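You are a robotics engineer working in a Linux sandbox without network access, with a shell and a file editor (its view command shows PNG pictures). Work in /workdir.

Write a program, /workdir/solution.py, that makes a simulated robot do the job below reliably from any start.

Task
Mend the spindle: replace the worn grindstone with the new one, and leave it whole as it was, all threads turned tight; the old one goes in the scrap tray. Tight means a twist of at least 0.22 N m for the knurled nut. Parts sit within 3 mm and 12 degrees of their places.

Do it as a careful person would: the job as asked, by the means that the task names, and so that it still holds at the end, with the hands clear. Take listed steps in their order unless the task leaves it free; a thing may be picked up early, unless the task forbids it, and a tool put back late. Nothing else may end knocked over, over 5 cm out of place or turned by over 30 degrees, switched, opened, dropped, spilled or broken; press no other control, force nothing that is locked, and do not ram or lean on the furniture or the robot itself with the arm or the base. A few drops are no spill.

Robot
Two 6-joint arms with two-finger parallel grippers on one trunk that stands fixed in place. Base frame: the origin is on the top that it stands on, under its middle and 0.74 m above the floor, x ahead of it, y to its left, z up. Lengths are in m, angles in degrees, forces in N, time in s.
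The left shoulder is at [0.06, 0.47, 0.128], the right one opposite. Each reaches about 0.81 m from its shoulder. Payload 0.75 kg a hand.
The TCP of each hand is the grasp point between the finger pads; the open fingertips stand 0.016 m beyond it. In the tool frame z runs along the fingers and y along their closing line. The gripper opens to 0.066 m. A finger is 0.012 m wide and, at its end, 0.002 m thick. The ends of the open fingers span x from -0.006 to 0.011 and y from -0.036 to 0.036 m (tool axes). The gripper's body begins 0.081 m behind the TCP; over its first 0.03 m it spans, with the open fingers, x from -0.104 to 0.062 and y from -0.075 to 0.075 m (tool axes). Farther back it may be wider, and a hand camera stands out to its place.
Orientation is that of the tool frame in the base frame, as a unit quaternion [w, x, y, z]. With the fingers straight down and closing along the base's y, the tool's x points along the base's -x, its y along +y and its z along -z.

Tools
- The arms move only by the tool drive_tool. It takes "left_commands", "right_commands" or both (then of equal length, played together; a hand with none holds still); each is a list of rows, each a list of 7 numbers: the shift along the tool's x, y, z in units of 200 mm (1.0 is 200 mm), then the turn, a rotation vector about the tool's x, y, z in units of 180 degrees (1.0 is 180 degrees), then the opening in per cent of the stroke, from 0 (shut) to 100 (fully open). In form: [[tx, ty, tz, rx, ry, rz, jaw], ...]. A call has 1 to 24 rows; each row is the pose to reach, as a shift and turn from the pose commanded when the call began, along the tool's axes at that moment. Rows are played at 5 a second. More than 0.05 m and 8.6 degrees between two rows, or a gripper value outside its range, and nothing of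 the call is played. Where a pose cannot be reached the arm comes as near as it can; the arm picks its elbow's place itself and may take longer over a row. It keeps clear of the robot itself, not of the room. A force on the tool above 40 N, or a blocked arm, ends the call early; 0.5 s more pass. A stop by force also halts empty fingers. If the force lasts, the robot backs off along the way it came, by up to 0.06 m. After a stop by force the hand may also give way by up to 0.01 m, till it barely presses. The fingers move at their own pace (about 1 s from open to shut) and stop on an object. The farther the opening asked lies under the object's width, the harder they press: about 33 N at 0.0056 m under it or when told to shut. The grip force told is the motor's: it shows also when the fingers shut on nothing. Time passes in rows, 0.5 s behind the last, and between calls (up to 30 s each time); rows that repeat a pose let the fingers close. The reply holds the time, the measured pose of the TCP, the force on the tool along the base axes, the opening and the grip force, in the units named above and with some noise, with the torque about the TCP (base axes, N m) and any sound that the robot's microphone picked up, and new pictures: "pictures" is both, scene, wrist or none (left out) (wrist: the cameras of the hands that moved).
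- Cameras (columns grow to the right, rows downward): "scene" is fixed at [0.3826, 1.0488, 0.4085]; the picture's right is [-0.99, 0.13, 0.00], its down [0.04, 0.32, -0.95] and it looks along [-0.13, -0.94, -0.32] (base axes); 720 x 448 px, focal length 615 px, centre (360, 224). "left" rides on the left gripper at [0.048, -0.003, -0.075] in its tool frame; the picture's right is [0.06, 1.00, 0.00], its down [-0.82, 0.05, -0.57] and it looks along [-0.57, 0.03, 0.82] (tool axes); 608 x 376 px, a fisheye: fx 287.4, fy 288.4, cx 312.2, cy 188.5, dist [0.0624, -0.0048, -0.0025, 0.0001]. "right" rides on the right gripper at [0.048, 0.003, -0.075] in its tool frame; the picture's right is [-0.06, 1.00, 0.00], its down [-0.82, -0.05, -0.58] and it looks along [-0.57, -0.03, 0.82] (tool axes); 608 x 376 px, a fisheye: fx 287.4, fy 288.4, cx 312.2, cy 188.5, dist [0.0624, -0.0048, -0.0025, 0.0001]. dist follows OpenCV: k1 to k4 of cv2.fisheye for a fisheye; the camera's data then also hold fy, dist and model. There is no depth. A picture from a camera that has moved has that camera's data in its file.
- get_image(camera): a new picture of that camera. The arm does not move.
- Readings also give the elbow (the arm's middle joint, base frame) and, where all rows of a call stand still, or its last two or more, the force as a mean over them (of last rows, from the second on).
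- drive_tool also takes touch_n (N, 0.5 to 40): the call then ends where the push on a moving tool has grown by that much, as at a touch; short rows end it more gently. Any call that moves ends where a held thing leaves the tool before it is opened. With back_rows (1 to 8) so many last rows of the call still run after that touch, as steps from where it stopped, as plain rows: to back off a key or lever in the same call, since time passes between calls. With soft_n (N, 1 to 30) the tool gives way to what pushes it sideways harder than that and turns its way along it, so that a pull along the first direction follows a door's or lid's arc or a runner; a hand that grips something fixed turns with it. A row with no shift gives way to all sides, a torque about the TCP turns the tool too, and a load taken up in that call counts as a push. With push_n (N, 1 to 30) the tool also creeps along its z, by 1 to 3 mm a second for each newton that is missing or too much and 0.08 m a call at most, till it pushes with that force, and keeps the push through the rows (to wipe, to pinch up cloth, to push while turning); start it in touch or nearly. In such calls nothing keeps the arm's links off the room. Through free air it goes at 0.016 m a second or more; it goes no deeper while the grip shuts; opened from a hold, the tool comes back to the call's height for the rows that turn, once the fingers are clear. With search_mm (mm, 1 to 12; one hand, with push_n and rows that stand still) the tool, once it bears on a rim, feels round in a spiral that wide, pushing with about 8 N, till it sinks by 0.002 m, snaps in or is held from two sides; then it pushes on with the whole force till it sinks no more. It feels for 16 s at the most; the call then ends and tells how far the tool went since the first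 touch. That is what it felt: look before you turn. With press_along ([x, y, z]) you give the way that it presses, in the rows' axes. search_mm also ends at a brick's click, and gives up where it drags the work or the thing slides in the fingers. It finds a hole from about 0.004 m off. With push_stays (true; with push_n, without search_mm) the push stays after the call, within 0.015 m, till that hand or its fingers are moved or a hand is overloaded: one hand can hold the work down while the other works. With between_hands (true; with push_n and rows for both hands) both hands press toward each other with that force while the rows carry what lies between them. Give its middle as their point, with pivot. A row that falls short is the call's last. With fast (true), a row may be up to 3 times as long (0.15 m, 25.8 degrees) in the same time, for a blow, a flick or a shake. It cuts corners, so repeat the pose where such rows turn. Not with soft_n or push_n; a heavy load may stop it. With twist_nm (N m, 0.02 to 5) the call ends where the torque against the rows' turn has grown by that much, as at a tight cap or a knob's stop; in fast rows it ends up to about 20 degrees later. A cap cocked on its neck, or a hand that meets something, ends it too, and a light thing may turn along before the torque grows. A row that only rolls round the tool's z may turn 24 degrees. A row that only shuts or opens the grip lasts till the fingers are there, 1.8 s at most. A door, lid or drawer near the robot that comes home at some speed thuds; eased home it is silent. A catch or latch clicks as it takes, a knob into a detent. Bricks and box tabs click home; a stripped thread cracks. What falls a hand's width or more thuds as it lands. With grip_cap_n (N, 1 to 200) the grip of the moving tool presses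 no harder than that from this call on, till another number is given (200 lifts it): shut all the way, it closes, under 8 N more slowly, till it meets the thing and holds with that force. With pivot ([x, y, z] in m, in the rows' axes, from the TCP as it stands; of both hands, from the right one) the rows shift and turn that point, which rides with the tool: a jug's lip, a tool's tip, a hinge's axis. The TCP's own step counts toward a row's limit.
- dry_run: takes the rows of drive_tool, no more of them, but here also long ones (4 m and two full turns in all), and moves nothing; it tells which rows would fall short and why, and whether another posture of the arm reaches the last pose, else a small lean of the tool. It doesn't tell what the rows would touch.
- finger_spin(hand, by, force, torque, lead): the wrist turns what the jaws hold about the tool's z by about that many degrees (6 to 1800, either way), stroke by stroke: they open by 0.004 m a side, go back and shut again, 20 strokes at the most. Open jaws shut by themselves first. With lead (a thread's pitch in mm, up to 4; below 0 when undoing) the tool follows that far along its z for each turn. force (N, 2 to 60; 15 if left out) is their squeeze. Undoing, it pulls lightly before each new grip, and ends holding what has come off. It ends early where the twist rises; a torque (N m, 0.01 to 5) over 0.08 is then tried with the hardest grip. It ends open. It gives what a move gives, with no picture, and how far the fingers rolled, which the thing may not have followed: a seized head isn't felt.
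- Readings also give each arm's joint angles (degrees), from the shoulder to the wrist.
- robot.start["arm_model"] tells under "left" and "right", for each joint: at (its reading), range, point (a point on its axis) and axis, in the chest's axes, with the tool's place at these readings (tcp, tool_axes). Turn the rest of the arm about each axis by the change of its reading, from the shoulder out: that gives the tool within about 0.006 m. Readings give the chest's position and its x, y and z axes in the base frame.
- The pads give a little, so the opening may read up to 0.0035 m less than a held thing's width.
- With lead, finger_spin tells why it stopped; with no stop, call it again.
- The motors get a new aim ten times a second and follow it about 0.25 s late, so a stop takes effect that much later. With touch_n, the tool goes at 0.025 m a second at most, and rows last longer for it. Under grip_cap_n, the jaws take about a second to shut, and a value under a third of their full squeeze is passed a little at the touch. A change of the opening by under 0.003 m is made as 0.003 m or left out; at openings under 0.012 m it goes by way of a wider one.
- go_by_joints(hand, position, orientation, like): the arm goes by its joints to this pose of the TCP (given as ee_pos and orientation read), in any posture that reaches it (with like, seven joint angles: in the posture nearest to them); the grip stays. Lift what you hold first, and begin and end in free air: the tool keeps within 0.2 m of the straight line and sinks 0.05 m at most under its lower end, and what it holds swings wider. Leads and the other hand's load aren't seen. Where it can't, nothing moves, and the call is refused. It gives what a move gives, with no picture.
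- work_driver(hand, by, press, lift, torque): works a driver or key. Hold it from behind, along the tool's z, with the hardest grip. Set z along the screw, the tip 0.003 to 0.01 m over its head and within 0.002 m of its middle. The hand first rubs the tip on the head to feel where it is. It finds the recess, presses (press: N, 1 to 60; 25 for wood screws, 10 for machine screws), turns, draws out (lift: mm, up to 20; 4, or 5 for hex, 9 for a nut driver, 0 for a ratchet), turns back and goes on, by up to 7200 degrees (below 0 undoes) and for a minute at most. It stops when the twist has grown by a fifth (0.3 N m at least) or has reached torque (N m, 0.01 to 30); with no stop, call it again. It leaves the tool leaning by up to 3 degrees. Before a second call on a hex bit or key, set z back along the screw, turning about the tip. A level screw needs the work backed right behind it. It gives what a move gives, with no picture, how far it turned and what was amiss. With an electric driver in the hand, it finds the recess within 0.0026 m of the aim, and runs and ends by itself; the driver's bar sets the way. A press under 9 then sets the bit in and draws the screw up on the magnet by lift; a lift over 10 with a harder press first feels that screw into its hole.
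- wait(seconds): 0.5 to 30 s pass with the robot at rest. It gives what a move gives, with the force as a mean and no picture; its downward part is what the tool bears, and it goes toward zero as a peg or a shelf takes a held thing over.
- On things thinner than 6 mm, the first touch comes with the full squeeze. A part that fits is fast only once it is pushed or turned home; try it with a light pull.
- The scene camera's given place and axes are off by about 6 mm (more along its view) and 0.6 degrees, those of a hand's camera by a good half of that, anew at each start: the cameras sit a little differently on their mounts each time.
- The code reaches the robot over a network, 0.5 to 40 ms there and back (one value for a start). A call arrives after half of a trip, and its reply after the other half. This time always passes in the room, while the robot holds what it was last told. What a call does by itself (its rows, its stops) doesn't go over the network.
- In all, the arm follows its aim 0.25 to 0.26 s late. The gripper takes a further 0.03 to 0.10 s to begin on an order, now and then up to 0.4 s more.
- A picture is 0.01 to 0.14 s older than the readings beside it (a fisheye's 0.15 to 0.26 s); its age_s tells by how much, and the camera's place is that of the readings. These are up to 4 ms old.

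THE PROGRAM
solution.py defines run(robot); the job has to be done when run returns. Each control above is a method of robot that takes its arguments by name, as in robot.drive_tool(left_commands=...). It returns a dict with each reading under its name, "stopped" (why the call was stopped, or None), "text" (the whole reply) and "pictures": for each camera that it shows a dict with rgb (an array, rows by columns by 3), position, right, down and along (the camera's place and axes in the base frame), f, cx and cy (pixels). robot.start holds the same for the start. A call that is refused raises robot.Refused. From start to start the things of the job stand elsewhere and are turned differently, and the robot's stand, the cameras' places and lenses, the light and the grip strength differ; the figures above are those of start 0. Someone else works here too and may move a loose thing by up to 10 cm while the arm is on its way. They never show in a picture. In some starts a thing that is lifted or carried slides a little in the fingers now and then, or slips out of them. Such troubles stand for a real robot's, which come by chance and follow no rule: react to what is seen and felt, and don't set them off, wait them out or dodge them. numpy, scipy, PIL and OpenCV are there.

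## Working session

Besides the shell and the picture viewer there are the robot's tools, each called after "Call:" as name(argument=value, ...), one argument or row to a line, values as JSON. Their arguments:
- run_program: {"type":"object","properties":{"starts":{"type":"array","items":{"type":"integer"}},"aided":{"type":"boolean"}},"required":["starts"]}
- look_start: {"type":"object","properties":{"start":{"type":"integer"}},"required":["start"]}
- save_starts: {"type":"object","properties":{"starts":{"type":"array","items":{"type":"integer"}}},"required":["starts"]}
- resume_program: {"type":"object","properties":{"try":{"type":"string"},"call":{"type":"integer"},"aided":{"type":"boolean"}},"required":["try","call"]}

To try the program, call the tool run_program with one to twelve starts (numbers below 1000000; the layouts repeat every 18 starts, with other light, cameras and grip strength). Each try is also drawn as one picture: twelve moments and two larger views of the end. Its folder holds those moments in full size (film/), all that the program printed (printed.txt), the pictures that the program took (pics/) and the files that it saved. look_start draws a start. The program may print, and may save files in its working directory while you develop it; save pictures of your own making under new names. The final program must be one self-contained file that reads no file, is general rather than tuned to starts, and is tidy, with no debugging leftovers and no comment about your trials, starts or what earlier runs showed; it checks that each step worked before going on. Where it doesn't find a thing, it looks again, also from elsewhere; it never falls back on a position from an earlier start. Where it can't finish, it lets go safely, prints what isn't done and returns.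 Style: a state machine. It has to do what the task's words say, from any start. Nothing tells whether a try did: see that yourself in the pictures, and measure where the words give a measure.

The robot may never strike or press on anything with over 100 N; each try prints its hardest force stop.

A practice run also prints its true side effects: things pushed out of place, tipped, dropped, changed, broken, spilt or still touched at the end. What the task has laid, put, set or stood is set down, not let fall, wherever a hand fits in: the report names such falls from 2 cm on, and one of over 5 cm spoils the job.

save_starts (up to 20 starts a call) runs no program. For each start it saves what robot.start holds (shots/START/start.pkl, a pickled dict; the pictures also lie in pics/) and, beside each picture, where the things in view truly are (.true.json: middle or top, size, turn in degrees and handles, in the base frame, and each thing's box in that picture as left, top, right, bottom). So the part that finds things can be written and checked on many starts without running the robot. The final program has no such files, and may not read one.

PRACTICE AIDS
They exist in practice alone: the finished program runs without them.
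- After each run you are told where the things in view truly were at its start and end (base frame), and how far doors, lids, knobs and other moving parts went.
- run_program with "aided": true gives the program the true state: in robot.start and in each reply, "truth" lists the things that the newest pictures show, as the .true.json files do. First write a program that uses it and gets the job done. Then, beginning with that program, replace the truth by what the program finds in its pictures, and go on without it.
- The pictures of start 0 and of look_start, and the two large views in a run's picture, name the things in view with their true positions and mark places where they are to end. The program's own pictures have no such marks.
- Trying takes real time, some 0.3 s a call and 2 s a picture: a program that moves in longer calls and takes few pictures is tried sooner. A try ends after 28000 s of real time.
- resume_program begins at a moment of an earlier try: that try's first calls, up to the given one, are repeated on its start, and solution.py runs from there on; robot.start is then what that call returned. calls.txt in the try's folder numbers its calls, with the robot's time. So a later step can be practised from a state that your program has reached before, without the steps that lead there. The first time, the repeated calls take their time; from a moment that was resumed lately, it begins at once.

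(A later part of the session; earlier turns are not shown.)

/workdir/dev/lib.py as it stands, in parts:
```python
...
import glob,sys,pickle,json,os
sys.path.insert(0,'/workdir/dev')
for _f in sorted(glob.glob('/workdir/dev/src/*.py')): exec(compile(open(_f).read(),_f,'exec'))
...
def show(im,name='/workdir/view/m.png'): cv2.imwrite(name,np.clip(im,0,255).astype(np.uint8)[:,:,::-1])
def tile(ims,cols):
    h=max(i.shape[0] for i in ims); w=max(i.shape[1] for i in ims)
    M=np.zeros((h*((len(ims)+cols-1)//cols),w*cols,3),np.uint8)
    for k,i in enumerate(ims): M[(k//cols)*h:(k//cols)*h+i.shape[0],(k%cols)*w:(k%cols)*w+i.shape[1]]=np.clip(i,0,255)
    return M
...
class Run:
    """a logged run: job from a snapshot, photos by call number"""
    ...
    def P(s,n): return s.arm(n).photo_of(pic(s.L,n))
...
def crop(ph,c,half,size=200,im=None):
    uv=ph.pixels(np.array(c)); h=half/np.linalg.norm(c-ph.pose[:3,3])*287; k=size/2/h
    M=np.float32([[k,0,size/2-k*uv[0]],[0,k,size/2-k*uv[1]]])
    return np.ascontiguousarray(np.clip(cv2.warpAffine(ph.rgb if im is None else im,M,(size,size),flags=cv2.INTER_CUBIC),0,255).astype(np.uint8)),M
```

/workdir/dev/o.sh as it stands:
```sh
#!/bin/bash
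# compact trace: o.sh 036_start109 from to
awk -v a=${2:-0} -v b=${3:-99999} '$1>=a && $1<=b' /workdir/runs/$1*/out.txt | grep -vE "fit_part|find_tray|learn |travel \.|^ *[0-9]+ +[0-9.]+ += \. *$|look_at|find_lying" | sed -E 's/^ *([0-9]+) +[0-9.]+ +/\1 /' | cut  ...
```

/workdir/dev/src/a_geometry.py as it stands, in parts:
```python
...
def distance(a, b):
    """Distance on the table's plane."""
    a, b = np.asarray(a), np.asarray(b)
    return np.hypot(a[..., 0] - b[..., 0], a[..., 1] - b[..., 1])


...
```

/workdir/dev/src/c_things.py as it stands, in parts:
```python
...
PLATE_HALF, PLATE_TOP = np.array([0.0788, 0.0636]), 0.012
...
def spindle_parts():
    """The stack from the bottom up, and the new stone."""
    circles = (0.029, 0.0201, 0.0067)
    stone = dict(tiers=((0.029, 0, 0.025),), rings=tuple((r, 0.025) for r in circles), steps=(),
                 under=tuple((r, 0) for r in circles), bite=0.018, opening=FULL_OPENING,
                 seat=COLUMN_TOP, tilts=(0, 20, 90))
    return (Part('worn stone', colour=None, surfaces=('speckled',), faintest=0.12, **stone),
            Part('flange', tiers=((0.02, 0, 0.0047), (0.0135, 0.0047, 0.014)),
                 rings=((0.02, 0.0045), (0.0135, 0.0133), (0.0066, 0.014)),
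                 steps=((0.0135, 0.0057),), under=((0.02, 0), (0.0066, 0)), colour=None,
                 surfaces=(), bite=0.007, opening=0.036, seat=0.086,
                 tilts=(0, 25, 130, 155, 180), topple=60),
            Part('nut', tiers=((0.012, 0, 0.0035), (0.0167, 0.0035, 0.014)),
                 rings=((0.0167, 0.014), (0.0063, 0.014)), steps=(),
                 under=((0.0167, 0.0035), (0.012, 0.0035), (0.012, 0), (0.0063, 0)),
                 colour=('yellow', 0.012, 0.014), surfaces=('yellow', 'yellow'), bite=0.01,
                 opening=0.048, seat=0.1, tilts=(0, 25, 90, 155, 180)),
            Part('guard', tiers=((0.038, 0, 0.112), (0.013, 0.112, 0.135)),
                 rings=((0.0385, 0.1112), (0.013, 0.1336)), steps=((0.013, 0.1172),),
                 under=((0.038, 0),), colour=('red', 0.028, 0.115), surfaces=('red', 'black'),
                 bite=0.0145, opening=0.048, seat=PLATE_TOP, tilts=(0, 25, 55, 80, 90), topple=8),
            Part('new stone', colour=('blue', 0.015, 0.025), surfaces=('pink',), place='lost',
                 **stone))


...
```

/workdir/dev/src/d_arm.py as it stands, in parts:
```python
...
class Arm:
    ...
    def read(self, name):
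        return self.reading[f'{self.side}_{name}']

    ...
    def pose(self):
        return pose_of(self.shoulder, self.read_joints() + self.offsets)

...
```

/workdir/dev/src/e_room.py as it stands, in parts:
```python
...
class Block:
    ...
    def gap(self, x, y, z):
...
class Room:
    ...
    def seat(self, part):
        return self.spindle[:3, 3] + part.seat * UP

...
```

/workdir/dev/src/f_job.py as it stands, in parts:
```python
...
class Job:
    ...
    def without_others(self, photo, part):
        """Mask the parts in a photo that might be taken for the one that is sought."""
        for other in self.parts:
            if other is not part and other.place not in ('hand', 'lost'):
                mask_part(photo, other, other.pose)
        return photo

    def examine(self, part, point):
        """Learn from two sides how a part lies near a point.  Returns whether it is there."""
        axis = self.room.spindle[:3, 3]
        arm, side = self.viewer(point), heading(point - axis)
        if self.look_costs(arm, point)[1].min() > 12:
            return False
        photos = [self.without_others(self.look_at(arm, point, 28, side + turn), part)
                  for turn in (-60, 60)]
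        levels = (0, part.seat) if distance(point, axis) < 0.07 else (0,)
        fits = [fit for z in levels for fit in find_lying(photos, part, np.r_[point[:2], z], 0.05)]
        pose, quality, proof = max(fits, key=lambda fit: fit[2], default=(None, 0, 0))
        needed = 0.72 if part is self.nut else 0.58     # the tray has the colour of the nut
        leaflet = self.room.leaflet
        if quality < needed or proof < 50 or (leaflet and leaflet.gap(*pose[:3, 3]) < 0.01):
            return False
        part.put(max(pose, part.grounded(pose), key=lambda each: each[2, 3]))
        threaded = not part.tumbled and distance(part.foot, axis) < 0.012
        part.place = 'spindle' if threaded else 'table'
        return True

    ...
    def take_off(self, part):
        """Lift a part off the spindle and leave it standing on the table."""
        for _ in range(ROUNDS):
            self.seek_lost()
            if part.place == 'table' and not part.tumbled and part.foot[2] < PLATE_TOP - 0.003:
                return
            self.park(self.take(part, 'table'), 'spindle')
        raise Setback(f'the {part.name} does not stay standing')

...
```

Call:
run_program(
  starts=[126,127,128,129,130,131,132,133,134,135,136,137],
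  aided=true,
)

```text
start 126: the program ran to its end; ended at 725 s after 568 calls; force stops 0; side effects: none; picture: runs/041_start126/film.png
truly, at the start (base frame, m): new grindstone middle [0.165, 0.057, 0.013], turned 56.0 degrees; clamp flange middle [0.247, 0.177, 0.093], turned -135.0 degrees; wheel guard middle [0.248, 0.177, 0.08], turned -135.0 degrees; worn grindstone middle [0.247, 0.177, 0.074], turned -135.0 degrees; scrap tray top [0.453, 0.396, 0.004], turned -135.0 degrees; scrap tray middle [0.453, 0.396, 0.011], turned -135.0 degrees; leaflet middle [0.398, 0.029, 0.133], turned -136.0 degrees
truly, at the end (base frame, m): new grindstone middle [0.247, 0.176, 0.074], turned 12.0 degrees; clamp flange middle [0.248, 0.177, 0.093], turned -132.0 degrees; knurled nut middle [0.247, 0.177, 0.107], turned -65.0 degrees; wheel guard middle [0.727, 0.22, 0.037], turned 135.0 degrees; worn grindstone middle [0.457, 0.403, 0.017], turned -92.0 degrees; scrap tray top [0.454, 0.397, 0.004], turned -135.0 degrees; scrap tray middle [0.454, 0.397, 0.011], turned -135.0 degrees
291 INJECT flange
292 Trouble while trying to fit the flange: injected drop
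489 Trouble while trying to tighten the nut: the nut took only 0.34 N m
508 Trouble while trying to tighten the nut: the nut took only 0.33 N m
539 INJECT guard
541 Trouble while trying to fit the guard: injected drop
567 Trouble while trying to fit the guard: no pose within reach is clear of the things around
567 Trouble while trying to fit the guard: no pose within reach is clear of the things around
567 Trouble while trying to fit the guard: no pose within reach is clear of the things around
567 Trouble while trying to fit the guard: no pose within reach is clear of the things around
567 Trouble while trying to fit the guard: no pose within reach is clear of the things around
567 Not done: fit the guard; check that all is in place
calls 568 t 725.1 real 1293 from 16:28:52 cpu 99

start 127: the program ran to its end; ended at 630 s after 519 calls; force stops 0; side effects: none; picture: runs/041_start127/film.png
truly, at the start (base frame, m): new grindstone middle [0.23, 0.049, 0.013], turned -135.0 degrees; clamp flange middle [0.177, 0.177, 0.093], turned -135.0 degrees; wheel guard middle [0.177, 0.177, 0.08], turned -135.0 degrees; worn grindstone middle [0.177, 0.177, 0.074], turned -135.0 degrees; scrap tray top [0.382, 0.396, 0.004], turned -135.0 degrees; scrap tray middle [0.382, 0.396, 0.011], turned -135.0 degrees; leaflet middle [0.289, -0.129, 0.133], turned -140.0 degrees
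truly, at the end (base frame, m): new grindstone middle [0.177, 0.177, 0.074], turned -75.0 degrees; clamp flange middle [0.177, 0.176, 0.093], turned -166.0 degrees; wheel guard middle [0.177, 0.177, 0.08], turned -138.0 degrees; worn grindstone middle [0.38, 0.399, 0.017], turned -75.0 degrees; scrap tray top [0.382, 0.396, 0.004], turned -135.0 degrees; scrap tray middle [0.382, 0.396, 0.011], turned -135.0 degrees; leaflet middle [0.289, -0.129, 0.133], turned -140.0 degrees
325 INJECT nut
326 Trouble while trying to start the nut on its thread: injected drop
calls 519 t 630.1 real 1120 from 16:28:52 cpu 64

start 128: the program ran to its end; ended at 970 s after 792 calls; force stops 0; side effects: none; picture: runs/041_start128/film.png
truly, at the start (base frame, m): new grindstone middle [0.192, 0.027, 0.013], turned 18.0 degrees; clamp flange middle [0.247, 0.177, 0.093], turned -135.0 degrees; wheel guard middle [0.248, 0.177, 0.08], turned -135.0 degrees; worn grindstone middle [0.247, 0.177, 0.074], turned -135.0 degrees; scrap tray top [0.453, 0.396, 0.004], turned -135.0 degrees; scrap tray middle [0.453, 0.396, 0.011], turned -135.0 degrees
truly, at the end (base frame, m): new grindstone middle [0.248, 0.176, 0.074], turned -33.0 degrees; clamp flange middle [0.247, 0.176, 0.093], turned 108.0 degrees; wheel guard middle [0.248, 0.177, 0.08], turned -136.0 degrees; worn grindstone middle [0.452, 0.399, 0.017], turned -85.0 degrees; scrap tray top [0.453, 0.396, 0.004], turned -135.0 degrees; scrap tray middle [0.453, 0.396, 0.011], turned -135.0 degrees
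303 INJECT flange
305 Trouble while trying to fit the flange: injected drop
424 INJECT nut
426 Trouble while trying to start the nut on its thread: injected drop
454 Trouble while trying to start the nut on its thread: the fingers do not get round the nut
475 Trouble while trying to start the nut on its thread: the fingers do not get round the nut
492 Trouble while trying to start the nut on its thread: the fingers do not get round the nut
693 Trouble while trying to tighten the nut: the nut took only 0.31 N m
707 Trouble while trying to tighten the nut: the nut took only 0.33 N m
calls 792 t 970.1 real 1588 from 16:29:31 cpu 128

start 129: the program ran to its end; ended at 878 s after 664 calls; force stops 0; side effects: none; picture: runs/041_start129/film.png
truly, at the start (base frame, m): new grindstone middle [0.183, 0.276, 0.013], turned -14.0 degrees; clamp flange middle [0.15, 0.0, 0.093], turned 90.0 degrees; knurled nut middle [0.15, 0.0, 0.107], turned 90.0 degrees; wheel guard middle [0.15, 0.0, 0.08], turned 90.0 degrees; worn grindstone middle [0.15, 0.0, 0.074], turned 90.0 degrees; scrap tray top [0.16, -0.3, 0.004], turned 90.0 degrees; scrap tray middle [0.16, -0.3, 0.011], turned 90.0 degrees
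truly, at the end (base frame, m): new grindstone middle [0.15, 0.0, 0.074], turned 26.0 degrees; clamp flange middle [0.15, 0.0, 0.093], turned 126.0 degrees; knurled nut middle [0.15, 0.0, 0.107], turned 178.0 degrees; wheel guard middle [0.15, 0.0, 0.08], turned 92.0 degrees; worn grindstone middle [0.157, -0.3, 0.017], turned -129.0 degrees; scrap tray top [0.16, -0.3, 0.004], turned 90.0 degrees; scrap tray middle [0.16, -0.3, 0.011], turned 90.0 degrees
247 INJECT flange
248 Trouble while trying to take off the flange: injected drop
calls 664 t 878.4 real 1420 from 16:29:26 cpu 66

start 130: the program ran to its end; ended at 936 s after 653 calls; force stops 0; side effects: none; picture: runs/041_start130/film.png
truly, at the start (base frame, m): new grindstone middle [0.169, 0.275, 0.013], turned -93.0 degrees; clamp flange middle [0.15, 0.1, 0.093], turned 90.0 degrees; wheel guard middle [0.15, 0.1, 0.08], turned 90.0 degrees; worn grindstone middle [0.15, 0.1, 0.074], turned 90.0 degrees; scrap tray top [0.16, -0.2, 0.004], turned 90.0 degrees; scrap tray middle [0.16, -0.2, 0.011], turned 90.0 degrees
truly, at the end (base frame, m): new grindstone middle [0.15, 0.1, 0.074], turned -143.0 degrees; clamp flange middle [0.15, 0.1, 0.093], turned 110.0 degrees; wheel guard middle [0.15, 0.1, 0.08], turned 91.0 degrees; worn grindstone middle [0.161, -0.204, 0.017], turned -20.0 degrees; scrap tray top [0.16, -0.199, 0.004], turned 90.0 degrees; scrap tray middle [0.16, -0.199, 0.011], turned 90.0 degrees
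519 INJECT guard
521 Trouble while trying to fit the guard: injected drop
532 Trouble while trying to fit the guard: the left arm finds no free way
558 Trouble while trying to fit the guard: the left arm is at the end of its reach
calls 653 t 935.8 real 1537 from 16:28:24 cpu 101

start 131: the program ran to its end; ended at 855 s after 648 calls; force stops 0; side effects: none; picture: runs/041_start131/film.png
truly, at the start (base frame, m): new grindstone middle [0.115, 0.082, 0.013], turned 161.0 degrees; clamp flange middle [0.247, 0.177, 0.093], turned -135.0 degrees; wheel guard middle [0.248, 0.177, 0.08], turned -135.0 degrees; worn grindstone middle [0.247, 0.177, 0.074], turned -135.0 degrees; scrap tray top [0.453, 0.396, 0.004], turned -135.0 degrees; scrap tray middle [0.453, 0.396, 0.011], turned -135.0 degrees
truly, at the end (base frame, m): new grindstone middle [0.247, 0.177, 0.074], turned 134.0 degrees; clamp flange middle [0.247, 0.177, 0.093], turned -135.0 degrees; wheel guard middle [0.248, 0.177, 0.08], turned -134.0 degrees; worn grindstone middle [0.455, 0.397, 0.017], turned -95.0 degrees; scrap tray top [0.453, 0.396, 0.004], turned -135.0 degrees; scrap tray middle [0.453, 0.396, 0.011], turned -135.0 degrees
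43 INJECT guard
44 Trouble while trying to take off the guard: injected drop
78 Trouble while trying to take off the guard: the guard is not to be seen
453 INJECT nut
454 Trouble while trying to start the nut on its thread: injected drop
calls 648 t 855.2 real 1489 from 16:28:53 cpu 154

start 132: the program ran to its end; ended at 877 s after 651 calls; force stops 0; side effects: none; picture: runs/041_start132/film.png
truly, at the start (base frame, m): new grindstone middle [0.189, 0.289, 0.013], turned 136.0 degrees; clamp flange middle [0.15, 0.1, 0.093], turned 90.0 degrees; knurled nut middle [0.15, 0.1, 0.107], turned 90.0 degrees; wheel guard middle [0.15, 0.1, 0.08], turned 90.0 degrees; worn grindstone middle [0.15, 0.1, 0.074], turned 90.0 degrees; scrap tray top [0.16, -0.2, 0.004], turned 90.0 degrees; scrap tray middle [0.16, -0.2, 0.011], turned 90.0 degrees
truly, at the end (base frame, m): new grindstone middle [0.15, 0.1, 0.074], turned 134.0 degrees; clamp flange middle [0.15, 0.1, 0.093], turned 42.0 degrees; knurled nut middle [0.15, 0.1, 0.107], turned -136.0 degrees; wheel guard middle [0.15, 0.1, 0.08], turned 90.0 degrees; worn grindstone middle [0.158, -0.202, 0.017], turned 139.0 degrees; scrap tray top [0.16, -0.199, 0.004], turned 90.0 degrees; scrap tray middle [0.16, -0.199, 0.011], turned 90.0 degrees
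317 INJECT new stone
318 Trouble while trying to fit the new stone: injected drop
392 INJECT flange
394 Trouble while trying to fit the flange: injected drop
calls 651 t 877.5 real 1501 from 16:28:26 cpu 86

start 133: the program ran to its end; ended at 956 s after 736 calls; force stops 0; side effects: none; picture: runs/041_start133/film.png
truly, at the start (base frame, m): new grindstone middle [0.112, 0.027, 0.013], turned -164.0 degrees; clamp flange middle [0.247, 0.177, 0.093], turned -135.0 degrees; wheel guard middle [0.248, 0.177, 0.08], turned -135.0 degrees; worn grindstone middle [0.247, 0.177, 0.074], turned -135.0 degrees; scrap tray top [0.453, 0.396, 0.004], turned -135.0 degrees; scrap tray middle [0.453, 0.396, 0.011], turned -135.0 degrees
truly, at the end (base frame, m): new grindstone middle [0.248, 0.176, 0.074], turned 148.0 degrees; clamp flange middle [0.247, 0.177, 0.093], turned -135.0 degrees; wheel guard middle [0.248, 0.177, 0.08], turned -136.0 degrees; worn grindstone middle [0.455, 0.399, 0.017], turned -87.0 degrees; scrap tray top [0.456, 0.4, 0.004], turned -136.0 degrees; scrap tray middle [0.456, 0.4, 0.011], turned -136.0 degrees
293 INJECT new stone
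295 Trouble while trying to fit the new stone: injected drop
370 Trouble while trying to fit the new stone: the new stone is not to be seen
511 Trouble while trying to start the nut on its thread: the left arm did not get there: stopped in row 4 (left hand): the held thing left the tool; the commanded pose is now the measured one
657 INJECT guard
658 Trouble while trying to fit the guard: injected drop
calls 736 t 956.1 real 1578 from 16:29:25 cpu 143

start 134: the program ran to its end; ended at 1226 s after 1198 calls; force stops 0; side effects: none; picture: runs/041_start134/film.png
truly, at the start (base frame, m): new grindstone middle [0.092, 0.074, 0.013], turned -5.0 degrees; clamp flange middle [0.247, 0.177, 0.093], turned -135.0 degrees; wheel guard middle [0.248, 0.177, 0.08], turned -135.0 degrees; worn grindstone middle [0.247, 0.177, 0.074], turned -135.0 degrees; scrap tray top [0.453, 0.396, 0.004], turned -135.0 degrees; scrap tray middle [0.453, 0.396, 0.011], turned -135.0 degrees
truly, at the end (base frame, m): new grindstone middle [0.092, 0.074, 0.013], turned -5.0 degrees; clamp flange middle [0.515, 0.224, 0.007], turned 89.0 degrees; knurled nut middle [0.398, 0.256, 0.007], turned -56.0 degrees; wheel guard middle [0.255, 0.355, 0.068], turned -36.0 degrees; worn grindstone middle [0.248, 0.177, 0.074], turned -135.0 degrees; scrap tray top [0.467, 0.398, 0.004], turned -136.0 degrees; scrap tray middle [0.467, 0.398, 0.011], turned -136.0 degrees
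45 INJECT guard
46 Trouble while trying to take off the guard: injected drop
379 Trouble while trying to take off the flange: the flange does not stay standing
556 Trouble while trying to take off the flange: the flange does not stay standing
734 Trouble while trying to take off the flange: the flange does not stay standing
911 Trouble while trying to take off the flange: the flange does not stay standing
1091 Trouble while trying to take off the flange: the flange does not stay standing
1194 Trouble while trying to take off the flange: the left arm did not get there: stopped in row 1 (left hand): the held thing left the tool; the commanded pose is now the measured one
1196 Not done: take off the flange; put the worn stone in the scrap tray; fit the new stone; fit the flange; start the nut on its thread; run the nut down; tighten the nut; fit the guard; check that all is in place
calls 1198 t 1225.9 real 1947 from 16:28:26 cpu 124

start 135: the program ran to its end; ended at 947 s after 692 calls; force stops 0; side effects: none; picture: runs/041_start135/film.png
truly, at the start (base frame, m): new grindstone middle [0.239, 0.307, 0.013], turned 34.0 degrees; clamp flange middle [0.15, 0.1, 0.093], turned 90.0 degrees; wheel guard middle [0.15, 0.1, 0.08], turned 90.0 degrees; worn grindstone middle [0.15, 0.1, 0.074], turned 90.0 degrees; scrap tray top [0.16, -0.2, 0.004], turned 90.0 degrees; scrap tray middle [0.16, -0.2, 0.011], turned 90.0 degrees
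truly, at the end (base frame, m): new grindstone middle [0.15, 0.1, 0.074], turned 63.0 degrees; wheel guard middle [0.15, 0.1, 0.08], turned 91.0 degrees; worn grindstone middle [0.158, -0.201, 0.017], turned -9.0 degrees; scrap tray top [0.16, -0.199, 0.004], turned 90.0 degrees; scrap tray middle [0.16, -0.199, 0.011], turned 90.0 degrees
569 INJECT guard
570 Trouble while trying to fit the guard: injected drop
calls 692 t 947.1 real 1544 from 16:28:27 cpu 91

start 136: the program ran to its end; ended at 1022 s after 472 calls; force stops 0; side effects: none; picture: runs/041_start136/film.png
truly, at the start (base frame, m): new grindstone middle [0.133, 0.004, 0.013], turned 78.0 degrees; clamp flange middle [0.247, 0.177, 0.093], turned -135.0 degrees; knurled nut middle [0.247, 0.177, 0.107], turned -135.0 degrees; wheel guard middle [0.248, 0.177, 0.08], turned -135.0 degrees; worn grindstone middle [0.247, 0.177, 0.074], turned -135.0 degrees; scrap tray top [0.453, 0.396, 0.004], turned -135.0 degrees; scrap tray middle [0.453, 0.396, 0.011], turned -135.0 degrees
truly, at the end (base frame, m): new grindstone middle [0.133, 0.004, 0.013], turned 78.0 degrees; clamp flange middle [0.247, 0.177, 0.093], turned -135.0 degrees; knurled nut middle [0.367, 0.018, 0.007], turned -60.0 degrees; wheel guard middle [0.24, 0.359, 0.068], turned -135.0 degrees; worn grindstone middle [0.247, 0.177, 0.074], turned -135.0 degrees; scrap tray top [0.453, 0.396, 0.004], turned -135.0 degrees; scrap tray middle [0.453, 0.396, 0.011], turned -135.0 degrees
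152 INJECT nut
153 Trouble while trying to unscrew the nut: injected drop
215 Trouble while trying to unscrew the nut: the nut is not to be seen
273 Trouble while trying to unscrew the nut: the nut is not to be seen
342 Trouble while trying to unscrew the nut: the nut is not to be seen
413 Trouble while trying to unscrew the nut: the nut is not to be seen
471 Trouble while trying to unscrew the nut: the nut is not to be seen
471 Not done: unscrew the nut; take off the flange; put the worn stone in the scrap tray; fit the new stone; fit the flange; start the nut on its thread; run the nut down; tighten the nut; fit the guard; check that all is in place
calls 472 t 1022.2 real 1804 from 16:28:53 cpu 419

start 137: the program ran to its end; ended at 838 s after 679 calls; force stops 0; side effects: none; picture: runs/041_start137/film.png
truly, at the start (base frame, m): new grindstone middle [0.029, -0.114, 0.013], turned -49.0 degrees; clamp flange middle [0.177, 0.106, 0.093], turned -135.0 degrees; knurled nut middle [0.177, 0.106, 0.107], turned -135.0 degrees; wheel guard middle [0.177, 0.106, 0.08], turned -135.0 degrees; worn grindstone middle [0.177, 0.106, 0.074], turned -135.0 degrees; scrap tray top [0.382, 0.325, 0.004], turned -135.0 degrees; scrap tray middle [0.382, 0.325, 0.011], turned -135.0 degrees; leaflet middle [0.435, 0.031, 0.133], turned -138.0 degrees
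truly, at the end (base frame, m): new grindstone middle [0.176, 0.106, 0.074], turned 164.0 degrees; clamp flange middle [0.177, 0.107, 0.093], turned -109.0 degrees; knurled nut middle [0.177, 0.106, 0.107], turned 36.0 degrees; wheel guard middle [0.177, 0.106, 0.08], turned -132.0 degrees; worn grindstone middle [0.388, 0.327, 0.017], turned -122.0 degrees; scrap tray top [0.383, 0.325, 0.004], turned -135.0 degrees; scrap tray middle [0.383, 0.325, 0.011], turned -135.0 degrees
194 INJECT flange
195 Trouble while trying to take off the flange: injected drop
262 Trouble while trying to put the worn stone in the scrap tray: the left arm did not get there: stopped in row 7 (left hand): the held thing left the tool; the commanded pose is now the measured one
351 Trouble while trying to fit the new stone: there is no place to set the new stone down
352 Trouble: the right arm did not get there: stopped in row 1 (right hand): the held thing left the tool; the commanded pose is now the measured one
352 Trouble while trying to fit the new stone: there is no place to set the new stone down
588 INJECT guard
589 Trouble while trying to fit the guard: injected drop
calls 679 t 838.2 real 1418 from 16:29:31 cpu 110
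```

```bash
cd /workdir; dev/o.sh 041_start134 170 270 150 | grep -vE "settle|^[0-9]+ = " | head -36
```

```text
171 track . nut = True (248.7,181.8,110.6) err(1.7,4.8,2.6) tilt 0 yaw 103.0
177 turn_nut 160 440 = False foot (248.7,181.8,112.0) F [2.8, -4.1, 0.7] w 0.0331 err(1.7,4.8,2.0) tilt 0 yaw 22.0
179 comes_up left 12 = False F [3.1, -1.4, 0.7, -15.3, 3.3]
183 track . nut = True (248.9,182.2,112.2) err(1.9,5.2,2.2) tilt 0 yaw 23.0
187 turn_nut 160 440 = False foot (248.9,182.2,113.5) F [3.3, -5.1, 0.2] w 0.0322 err(1.9,5.2,3.5) tilt 1 yaw -56.0
189 comes_up left 12 = True F [0.0, -6.5, 0.2, -3.7, -5.4]
190 take nut table
190 park left spindle
190 choose_spot left spindle = (400.0,260.0,0.0)@80 
192 check_hold left nut = . hold (2.0,-0.3,19.7) w 0.0322 tip 0.3 err(0.7,4.6,5.6) tilt 1 yaw -56.0
192 set_down left (400.0,260.0,0.0)@80
200 lower left (400.1,262.0,1.7) y80/l-0 5 = True miss (-0.4,-0.2,23.8) F [-1.6, 1.5, 5.6]
200 put nut (399.6,259.7,5.8)@80 = None tilt 0 to 65 mid (399.6,259.7,12.8) true (398.0,256.0,7.0) tilt 1
202 let_go left table = None 
202 flange_off 
202 take flange table
202 choose_grip flange table = (left, (250.9,178.4,109.0) y-60/l-0) 
202 take_hold left flange (250.9,178.4,109.0) y-60/l-0
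205 track . flange = True (249.6,181.3,88.7) err(2.6,4.3,2.7) tilt 0 yaw -135.0
209 track . flange = True (250.1,181.5,88.8) err(3.1,4.5,2.8) tilt 0 yaw -135.0
213 lower left (251.4,179.3,111.8) y-60/l-0 5 = False miss (0.1,0.8,0.2) F [0.2, -0.8, 2.2]
215 check_hold left flange = . hold (1.7,-0.3,21.5) w 0.0255 tip 0.0 err(2.2,4.5,3.9) tilt 0 yaw -135.0
216 park left spindle
216 choose_spot left spindle = (500.0,240.0,0.0)@-40 
219 check_hold left flange = . hold (2.3,-0.2,21.3) w 0.0255 tip 0.8 err(1.0,2.6,9.9) tilt 1 yaw -115.0
219 set_down left (500.0,240.0,0.0)@-40
227 lower left (501.9,238.7,3.3) y-39/l-0 5 = True miss (0.4,-0.9,27.6) F [3.0, -1.9, 6.8]
227 put flange (500.5,239.0,9.6)@-40 = None tilt 0 to 158 mid (500.5,239.0,16.6) true (499.0,236.0,7.0) tilt 0
229 let_go left table = None 
229 take flange table
229 choose_grip flange table = (left, (502.5,237.4,32.6) y-40/l-0) 
229 take_hold left flange (502.5,237.4,32.6) y-40/l-0
232 spot . flange (500.5,239.0,9.6) 0.12 = True (501.0,238.6,9.0) err(2.0,2.6,9.0) tilt 0 yaw -115.0
239 spot . flange (501.0,238.6,9.0) 0.03 = True (500.9,238.8,8.3) err(1.9,2.8,8.3) tilt 0 yaw -115.0
245 lower left (502.8,237.1,31.3) y-40/l-0 5 = False miss (-0.6,0.6,-0.4) F [-1.3, 0.6, 1.4]
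247 check_hold left flange = . hold (2.2,-0.2,21.0) w 0.0255 tip 0.0 err(2.4,2.5,9.4) tilt 0 yaw -115.0
```

```bash
cd /workdir; awk '$1>=152 && $1<=215' runs/041_start136/out.txt | grep -E "find_lying|put|exam|track" | sed -E 's/^ *([0-9]+) +[0-9.]+ +/\1 /; s/find_lying \[..\]//' | cut -c1-165 | head -24; grep choose_stroke runs/041_start136/out.txt | sed 's/.*tray/tray/' | cut -c1-100
```

```text
155 put nut (248.4,179.4,110.0)@80 = None tilt 0 to 0 mid (248.4,179.4,117.0) true (367.0,18.0,7.0) tilt 0
158 track . nut = False (248.4,179.4,110.0) err(-118.6,161.4,110.0) tilt 0 yaw -60.0
160  nut (302.3,115.7,0.0) 0.2 = [..] [t1 (370.0,21.6,3.1) q0.97 w53] [t1 (370.5,21.2,2.1) q0.96 w52] [t1 (370.1,21.4,2.8) q0.96 w52]
160 examine nut (370.1,21.5,10.1)
164  nut (370.1,21.5,0.0) 0.05 = [..] [t2 (369.2,20.9,0.5) q0.97 w104] [t2 (369.2,21.0,0.7) q0.97 w104] [t3 (369.0,21.1,0.5) q0.96 w103]
166  nut (452.3,115.7,0.0) 0.2 = [..] 
168  nut (348.6,258.4,0.0) 0.2 = [..] [t28 (448.8,338.3,6.0) q0.49 w8] [t151 (446.8,334.9,11.5) q0.45 w7] [t29 (450.1,339.1,3.5) q0.47 w6]
170  nut (180.9,203.9,0.0) 0.2 = [..] 
172  nut (180.9,27.5,0.0) 0.2 = [..] 
174  nut (348.6,-27.0,0.0) 0.2 = [..] [t5 (370.6,23.0,-1.8) q1.00 w55] [t2 (371.5,22.2,-2.2) q1.00 w55] [t5 (370.6,23.0,-1.9) q1.00 w55]
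176  nut (602.3,115.7,0.0) 0.2 = [..] 
178  nut (532.1,308.5,0.0) 0.2 = [..] [t137 (517.5,407.2,14.3) q0.52 w18] [t11 (510.3,413.0,2.6) q0.53 w12] [t98 (453.8,347.8,11.6) q0.48 w11]
178 examine nut (522.1,406.3,9.2)
182  nut (522.1,406.3,0.0) 0.05 = [..] [t36 (522.4,403.0,-4.9) q0.53 w26] [t35 (522.5,402.7,-5.9) q0.53 w25] [t80 (516.1,388.7,10.6) q0.43 w9]
184  nut (354.4,411.1,0.0) 0.2 = [..] [t26 (516.9,410.7,6.7) q0.55 w14] [t29 (518.9,409.9,6.3) q0.55 w14] [t25 (515.6,412.6,9.2) q0.48 w9]
186  nut (152.3,375.5,0.0) 0.2 = [..] 
188  nut (20.4,218.3,0.0) 0.2 = [..] 
190  nut (20.4,13.1,0.0) 0.2 = [..] 
193  nut (152.3,-144.1,0.0) 0.2 = [..] 
196  nut (354.4,-179.7,0.0) 0.2 = [..] [t97 (443.1,-65.9,17.3) q0.55 w30] [t82 (444.3,-98.8,10.9) q0.55 w27] [t10 (466.7,-154.4,0.1) q0.51 w10]
196 examine nut (445.9,-72.3,16.4)
202  nut (445.9,-72.3,0.0) 0.05 = [..] [t84 (416.4,-120.8,1.4) q0.51 w36] [t6 (406.7,-116.4,-10.8) q0.32 w-15] [t27 (408.7,-111.3,-3.1) q0.25 w-28]
202 examine nut (440.1,-93.3,11.8)
207  nut (440.1,-93.3,0.0) 0.05 = [..] 
tray (453.0,401.9,0.0)@48 leaflet (472.5,-29.6,0.0)@-137 spots 555 offs [ 0.39 -0.8   0.51  0.01  0.
```

```bash
cd /workdir; python3 - <<'EOF'
import sys,re; sys.path.insert(0,'/workdir/dev'); from ed import *
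sub('f',"""            if part.place == 'table' and not part.tumbled and part.foot[2] < PLATE_TOP - 0.003:
""","""            aside = distance(part.foot, self.room.seat(part)) > 0.08 + part.radius
            if part.place == 'table' and aside and not part.tumbled:
""")
sub('f','''        needed = 0.72 if part is self.nut else 0.58     # the tray has the colour of the nut
        leaflet = self.room.leaflet
        if quality < needed or proof < 50 or (leaflet and leaflet.gap(*pose[:3, 3]) < 0.01):
''','''        leaflet = self.room.leaflet     # its drawings are like the parts, the tray like the nut
        doubtful = part is self.nut or (leaflet and leaflet.gap(*pose[:3, 3]) < 0.01)
        if quality < (0.73 if doubtful else 0.58) or proof < 50:
''')
EOF
f(){ awk -v a=$2 -v b=$3 '$1>=a && $1<=b' runs/$1/out.txt | grep -E "find_lying|put|exam|track|Trouble" | sed -E 's/^ *([0-9]+) +[0-9.]+ +/\1 /; s/find_lying \[..\]//' | cut -c1-150; }; f 041_start131 44 90 | awk 'NR<7 || /put|exam|0.05 =/'; echo; f 041_start133 295 385 | awk 'NR<7 || /put|exam|0.05 =/' | head -24
```

```text
44 Trouble while trying to take off the guard: injected drop
46 put guard (241.6,177.6,12.0)@-134 = None tilt 0 to 0 mid (241.6,177.6,79.5) true (250.0,175.0,83.0) tilt 68
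48 track . guard = False (241.6,177.6,12.0) err(-8.4,2.6,-10.0) tilt 68 yaw -127.0
50  guard (207.9,248.1,0.0) 0.2 = [..] [t92 (221.9,195.4,53.2) q0.48 w11] [t58 (300.3,127.1,41.7) q0.44 w10] [t4 (262.4,166.7,3.1) q0.34 w-4]
52  guard (357.9,248.1,0.0) 0.2 = [..] [t62 (287.0,125.2,27.7) q0.38 w27] [t68 (291.1,125.5,33.3) q0.37 w23] [t7 (272.1,161.6,-3.3) q0.20 w6]
54  guard (254.2,390.7,0.0) 0.2 = [..] 
78 put guard (241.6,177.6,12.0)@-134 = None tilt 0 to 0 mid (241.6,177.6,79.5) true (250.0,175.0,83.0) tilt 68

295 Trouble while trying to fit the new stone: injected drop
297 put new stone (252.8,179.2,61.0)@-10 = None tilt 0 to 0 mid (252.8,179.2,73.5) true (400.0,349.0,29.0) tilt 136
299 track . new stone = False (252.8,179.2,61.0) err(-147.2,-169.8,69.0) tilt 136 yaw 178.0
301  new stone (253.0,179.7,0.0) 0.2 = [..] [t127 (399.4,344.7,41.9) q0.82 w59] [t22 (404.6,353.2,17.0) q0.85 w58] [t52 (414.1,357.7,26.9) q0.81 w57]
301 examine new stone (406.8,351.4,34.4)
305  new stone (406.8,351.4,0.0) 0.05 = [..] [t85 (418.4,355.8,21.3) q0.60 w70] [t94 (398.9,340.5,22.6) q0.58 w63] [t87 (406.2,365.3,24.9) q0.55 w55]
305 put new stone (418.4,355.8,28.9)@-146 = None tilt 85 to -142 mid (408.5,348.2,30.0) true (400.0,349.0,29.0) tilt 136
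318 examine new stone (408.0,350.7,4.2)
322  new stone (408.0,350.7,0.0) 0.05 = [..] [t37 (412.7,349.3,12.5) q0.54 w50] [t4 (404.2,345.1,-12.2) q0.53 w46] [t29 (397.0,350.0,6.9) q0.52 w44]
324 examine new stone (384.9,353.5,-2.8)
329  new stone (384.9,353.5,0.0) 0.05 = [..] [t92 (384.3,343.1,24.6) q0.56 w61] [t90 (409.7,364.1,16.2) q0.56 w59] [t90 (407.5,339.1,15.9) q0.55 w58]
337 examine new stone (467.8,135.3,21.6)
343  new stone (467.8,135.3,0.0) 0.05 = [..] [t91 (459.9,122.1,20.0) q0.35 w-18] [t88 (437.9,134.1,20.0) q0.33 w-26]
360 examine new stone (352.6,57.7,31.4)
364  new stone (352.6,57.7,0.0) 0.05 = [..] [t80 (354.3,15.0,17.6) q0.44 w17] [t100 (363.8,36.6,19.6) q0.44 w16] [t94 (413.8,66.9,20.9) q0.34 w-22]
364 examine new stone (395.0,-0.2,17.0)
368  new stone (395.0,-0.2,0.0) 0.05 = [..] [t74 (389.1,-19.8,28.9) q0.60 w75] [t105 (398.5,-42.0,41.3) q0.56 w58] [t85 (352.3,48.3,25.9) q0.45 w23]
372 examine new stone (402.5,346.9,27.8)
377  new stone (402.5,346.9,0.0) 0.05 = [..] [t36 (411.1,346.3,4.4) q0.60 w69] [t91 (385.3,347.6,12.0) q0.58 w64] [t89 (406.5,360.6,11.6) q0.57 w61]
377 put new stone (411.1,346.3,16.9)@-129 = None tilt 36 to -136 mid (405.8,341.2,27.0) true (400.0,349.0,29.0) tilt 136
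```

```bash
cd /workdir; dev/o.sh 041_start131 78 130 130 | grep -E "put|track|choose_g|hold|lower|face" | head -12; echo; dev/o.sh 041_start133 377 440 140 | grep -E "put|choose_g|check_hold|lower" | head; python3 - <<'EOF'
exec(open('/workdir/dev/lib.py').read())
R=Run('041_start131'); S=Run('041_start133')
c=np.array([.25,.175,.083]); f=np.array([.4,.349,.029])
show(tile([crop(R.P(n),c,.11,240)[0] for n in (48,50,52)]+[crop(S.P(n),f,.06,240)[0] for n in (301,303,305)],6))
EOF
```

```text
78 put guard (241.6,177.6,12.0)@-134 = None tilt 0 to 0 mid (241.6,177.6,79.5) true (250.0,175.0,83.0) tilt 68
80 track . guard = False (241.6,177.6,12.0) err(-8.4,2.6,-10.0) tilt 68 yaw -127.0
96 put guard (293.7,137.3,58.6)@151 = None tilt 65 to 141 mid (245.7,175.6,86.7) true (250.0,175.0,83.0) tilt 68
96 face_guard 
96 choose_grip guard table = (left, (200.9,211.9,121.2) y-35/l-25) 
96 take_hold left guard (200.9,211.9,121.2) y-35/l-25
99 track . guard = True (289.7,137.8,48.7) tilt 65 to 140 mid (242.5,176.7,77.3) true (250.0,175.0,83.0) tilt 68
106 track . guard = True (293.8,139.8,56.1) tilt 69 to 143 mid (243.9,178.0,80.8) true (250.0,175.0,83.0) tilt 68
110 track . guard = True (293.6,139.7,54.3) tilt 68 to 143 mid (243.9,177.6,80.0) true (250.0,175.0,83.0) tilt 68
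116 lower left (197.3,213.7,112.4) y-34/l-28 5 = False miss (0.2,0.1,0.4) F [0.4, -0.9, 3.6]
118 check_hold left guard = . hold (-83.2,0.3,104.4) w 0.0252 tip 68.1 err(44.6,-34.6,36.2) tilt 68 yaw -127.0
118 = True w 0.0252 hold (-83.2,0.3,104.4)

377 put new stone (411.1,346.3,16.9)@-129 = None tilt 36 to -136 mid (405.8,341.2,27.0) true (400.0,349.0,29.0) tilt 136
377 choose_grip new stone spindle = (left, (404.6,341.0,38.1) y49/l-6) 
391 lower left (402.1,348.8,41.1) y49/l-14 5 = False miss (0.3,-0.1,0.6) F [1.7, -0.7, 1.8]
393 check_hold left new stone = . hold (-6.7,0.5,19.5) w 0.057 tip 43.5 err(10.6,7.3,32.0) tilt 136 yaw 178.0
395 check_hold left new stone = . hold (-6.6,-0.1,19.4) w 0.057 tip 43.4 err(10.4,7.3,32.0) tilt 136 yaw 178.0
397 check_hold left new stone = . hold (-7.9,0.6,19.1) w 0.057 tip 8.5 err(5.9,2.4,7.6) tilt 172 yaw -162.0
407 lower left (261.1,461.2,6.5) y59/l22 5 = True miss (0.6,0.9,15.7) F [0.5, 2.8, 14.0]
407 put new stone (261.6,462.3,1.5)@-120 = None tilt 8 to -125 mid (261.6,462.3,14.0) true (256.0,460.0,13.0) tilt 180
416 put new stone (263.1,458.8,0.2)@180 = None tilt 0 to -5 mid (263.1,458.8,12.7) true (256.0,460.0,13.0) tilt 180
416 choose_grip new stone spindle = (left, (266.2,458.3,23.4) y-10/l5) 
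```

View /workdir/view/m.png

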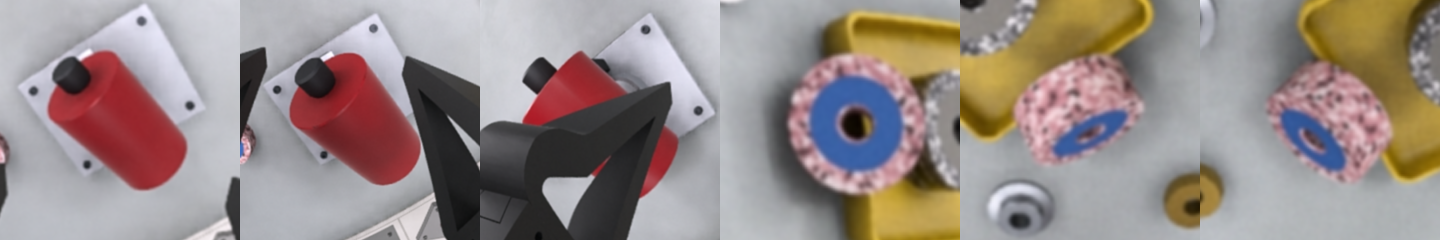

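```bash
cd /workdir; python3 - <<'EOF'
import sys,re; sys.path.insert(0,'/workdir/dev'); from ed import *
sub('c',"tilts=(0, 20, 90))","tilts=(0, 20, 45, 65, 90))")
sub('c',"tilts=(0, 25, 90, 155, 180)","tilts=(0, 25, 50, 90, 130, 155, 180)")
sub('c',"tilts=(0, 25, 130, 155, 180)","tilts=(0, 25, 50, 130, 155, 180)")
sub('c',"tilts=(0, 25, 55, 80, 90)","tilts=(0, 25, 50, 68, 80, 90)")
sub('f',"            if other is not part and other.place not in ('hand', 'lost'):\n                mask_part","            if other is not part and other.place not in ('hand', 'lost') and part.flat:\n                mask_part")
EOF
dev/o.sh 041_start128 426 530 140 | grep -E "put|choose_g|check_hold|lower|Trouble|spot|track" | head -24; echo; dev/o.sh 041_start130 521 600 140 | grep -E "put|choose_|check_hold|lower|Trouble|spot|track" | head -16; echo;  dev/o.sh 041_start137 320 360 140 | grep -E "put|choose_|check_hold|lower|Trouble|spot|track|fit_on" | head -16
```

```text
426 Trouble while trying to start the nut on its thread: injected drop
428 put nut (243.4,178.5,110.0)@-10 = None tilt 0 to 0 mid (243.4,178.5,117.0) true (283.0,266.0,15.0) tilt 148
431 track . nut = False (243.4,178.5,110.0) err(-39.6,-87.5,113.0) tilt 148 yaw 158.0
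437 put nut (281.9,269.4,20.2) y-179/l-24 = None tilt 151 to -142 mid (279.2,267.3,14.0) true (283.0,266.0,15.0) tilt 148
437 choose_grip nut spindle = (left, (285.5,261.9,24.4) y-92/l24) 
440 track . nut = True (283.0,268.6,22.6) tilt 151 to -139 mid (280.4,266.4,16.4) true (283.0,266.0,15.0) tilt 148
444 track . nut = True (282.6,268.0,21.1) tilt 155 to -145 mid (280.1,266.3,14.7) true (283.0,266.0,15.0) tilt 148
452 lower left (285.9,260.2,25.0) y-91/l28 5 = True miss (0.3,0.6,5.6) F [4.2, -2.4, 9.4]
454 lower left (285.9,260.2,25.0) y-91/l28 7 = True miss (0.4,0.5,5.5) F [6.3, -6.0, 11.8]
454 Trouble while trying to start the nut on its thread: the fingers do not get round the nut
454 choose_grip nut spindle = (left, (289.1,267.1,25.5) y130/l-48) 
459 track . nut = True (283.8,268.9,22.2) tilt 149 to -139 mid (281.1,266.6,16.2) true (283.0,266.0,15.0) tilt 148
466 track . nut = True (283.5,268.4,22.6) tilt 150 to -139 mid (280.9,266.0,16.5) true (283.0,266.0,15.0) tilt 148
473 lower left (290.3,268.0,26.8) y126/l-45 5 = True miss (0.5,-0.0,7.2) F [3.2, -1.6, 12.2]
475 lower left (290.3,268.0,26.8) y126/l-45 7 = True miss (0.6,-0.0,7.3) F [3.9, -2.5, 11.9]
475 Trouble while trying to start the nut on its thread: the fingers do not get round the nut
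475 choose_grip nut spindle = (left, (287.4,265.7,29.0) y89/l-22) 
479 track . nut = True (282.9,269.4,22.1) tilt 149 to -138 mid (280.2,267.0,16.0) true (283.0,266.0,15.0) tilt 148
483 track . nut = True (283.7,269.0,23.3) tilt 150 to -137 mid (281.2,266.6,17.3) true (283.0,266.0,15.0) tilt 148
490 lower left (287.5,266.4,29.8) y90/l-22 5 = True miss (0.2,1.0,5.1) F [1.1, -1.8, 8.1]
492 lower left (287.5,266.4,29.8) y90/l-22 7 = True miss (0.2,1.0,5.1) F [3.5, -3.4, 9.8]
492 Trouble while trying to start the nut on its thread: the fingers do not get round the nut
492 choose_grip nut spindle = (left, (283.9,263.6,30.2) y-110/l3) 
497 track . nut = True (281.9,269.3,22.1) tilt 152 to -141 mid (279.4,267.3,15.9) true (283.0,266.0,15.0) tilt 148

521 Trouble while trying to fit the guard: injected drop
523 put guard (151.6,96.6,12.0)@90 = None tilt 0 to 0 mid (151.6,96.6,79.5) true (237.0,78.0,45.0) tilt 100
525 track . guard = False (151.6,96.6,12.0) err(-85.4,18.6,31.0) tilt 100 yaw 77.0
531 put guard (174.0,80.6,58.1) y-2/l-79 = None tilt 101 to -7 mid (239.8,72.4,45.6) true (237.0,78.0,45.0) tilt 100
531 choose_grip guard spindle = (left, (306.4,64.2,36.8) y-8/l41) 
532 Trouble while trying to fit the guard: the left arm finds no free way
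532 choose_grip guard spindle = (left, (302.6,64.8,40.1) y172/l-41) 
536 track . guard = True (172.6,81.2,59.0) tilt 100 to -7 mid (238.5,73.1,47.0) true (237.0,78.0,45.0) tilt 100
549 track . guard = True (172.9,81.3,58.7) tilt 100 to -7 mid (238.8,73.2,47.0) true (237.0,78.0,45.0) tilt 100
556 lower left (301.7,65.7,42.2) y172/l-40 5 = False miss (-0.4,-0.4,0.4) F [0.8, -1.1, 2.3]
558 check_hold left guard = . hold (-110.6,0.3,70.4) w 0.025 tip 99.9 err(-64.3,3.3,78.4) tilt 100 yaw 77.0
558 Trouble while trying to fit the guard: the left arm is at the end of its reach
559 choose_spot left spindle = (300.0,200.0,0.0)@-20 
562 check_hold left guard = . hold (-59.0,-0.9,121.8) w 0.0246 tip 36.9 err(40.2,-15.3,31.5) tilt 37 yaw 110.0
562 choose_spot left spindle = (299.6,200.4,0.3)@40 
564 check_hold left guard = . hold (-58.1,-0.8,122.8) w 0.0246 tip 2.8 err(4.3,-8.7,2.8) tilt 2 yaw 174.0

321 check_hold right new stone = . hold (-9.1,-0.1,19.5) w 0.0566 tip 0.6 err(3.8,-4.2,2.8) tilt 1 yaw -110.0
330 lower right (141.2,-64.8,2.9) y-81/l38 5 = True miss (1.4,1.9,20.2) F [0.4, 1.5, 3.7]
330 put new stone (141.4,-58.0,2.3)@-80 = None tilt 1 to -123 mid (141.4,-58.0,14.8) true (137.0,-54.0,13.0) tilt 0
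332 choose_grip new stone spindle = (right, (143.1,-62.5,25.2) y-70/l20) 
335 spot . new stone (141.4,-58.0,2.3) 0.12 = True (141.0,-57.6,1.4) err(4.0,-3.6,1.4) tilt 0 yaw -110.0
342 spot . new stone (141.0,-57.6,1.4) 0.03 = True (141.3,-57.8,2.1) err(4.3,-3.8,2.1) tilt 0 yaw -110.0
348 lower right (142.9,-62.4,25.0) y-70/l20 5 = False miss (0.1,0.1,1.0) F [0.7, 0.4, 2.0]
350 check_hold right new stone = . hold (-3.1,-0.2,22.2) w 0.0571 tip 0.9 err(4.5,-3.2,3.7) tilt 0 yaw -110.0
351 fit_on right
351 Trouble while trying to fit the new stone: there is no place to set the new stone down
352 Trouble: the right arm did not get there: stopped in row 1 (right hand): the held thing left the tool; the commanded pose is now the mea
352 fit_on right
352 Trouble while trying to fit the new stone: there is no place to set the new stone down
```

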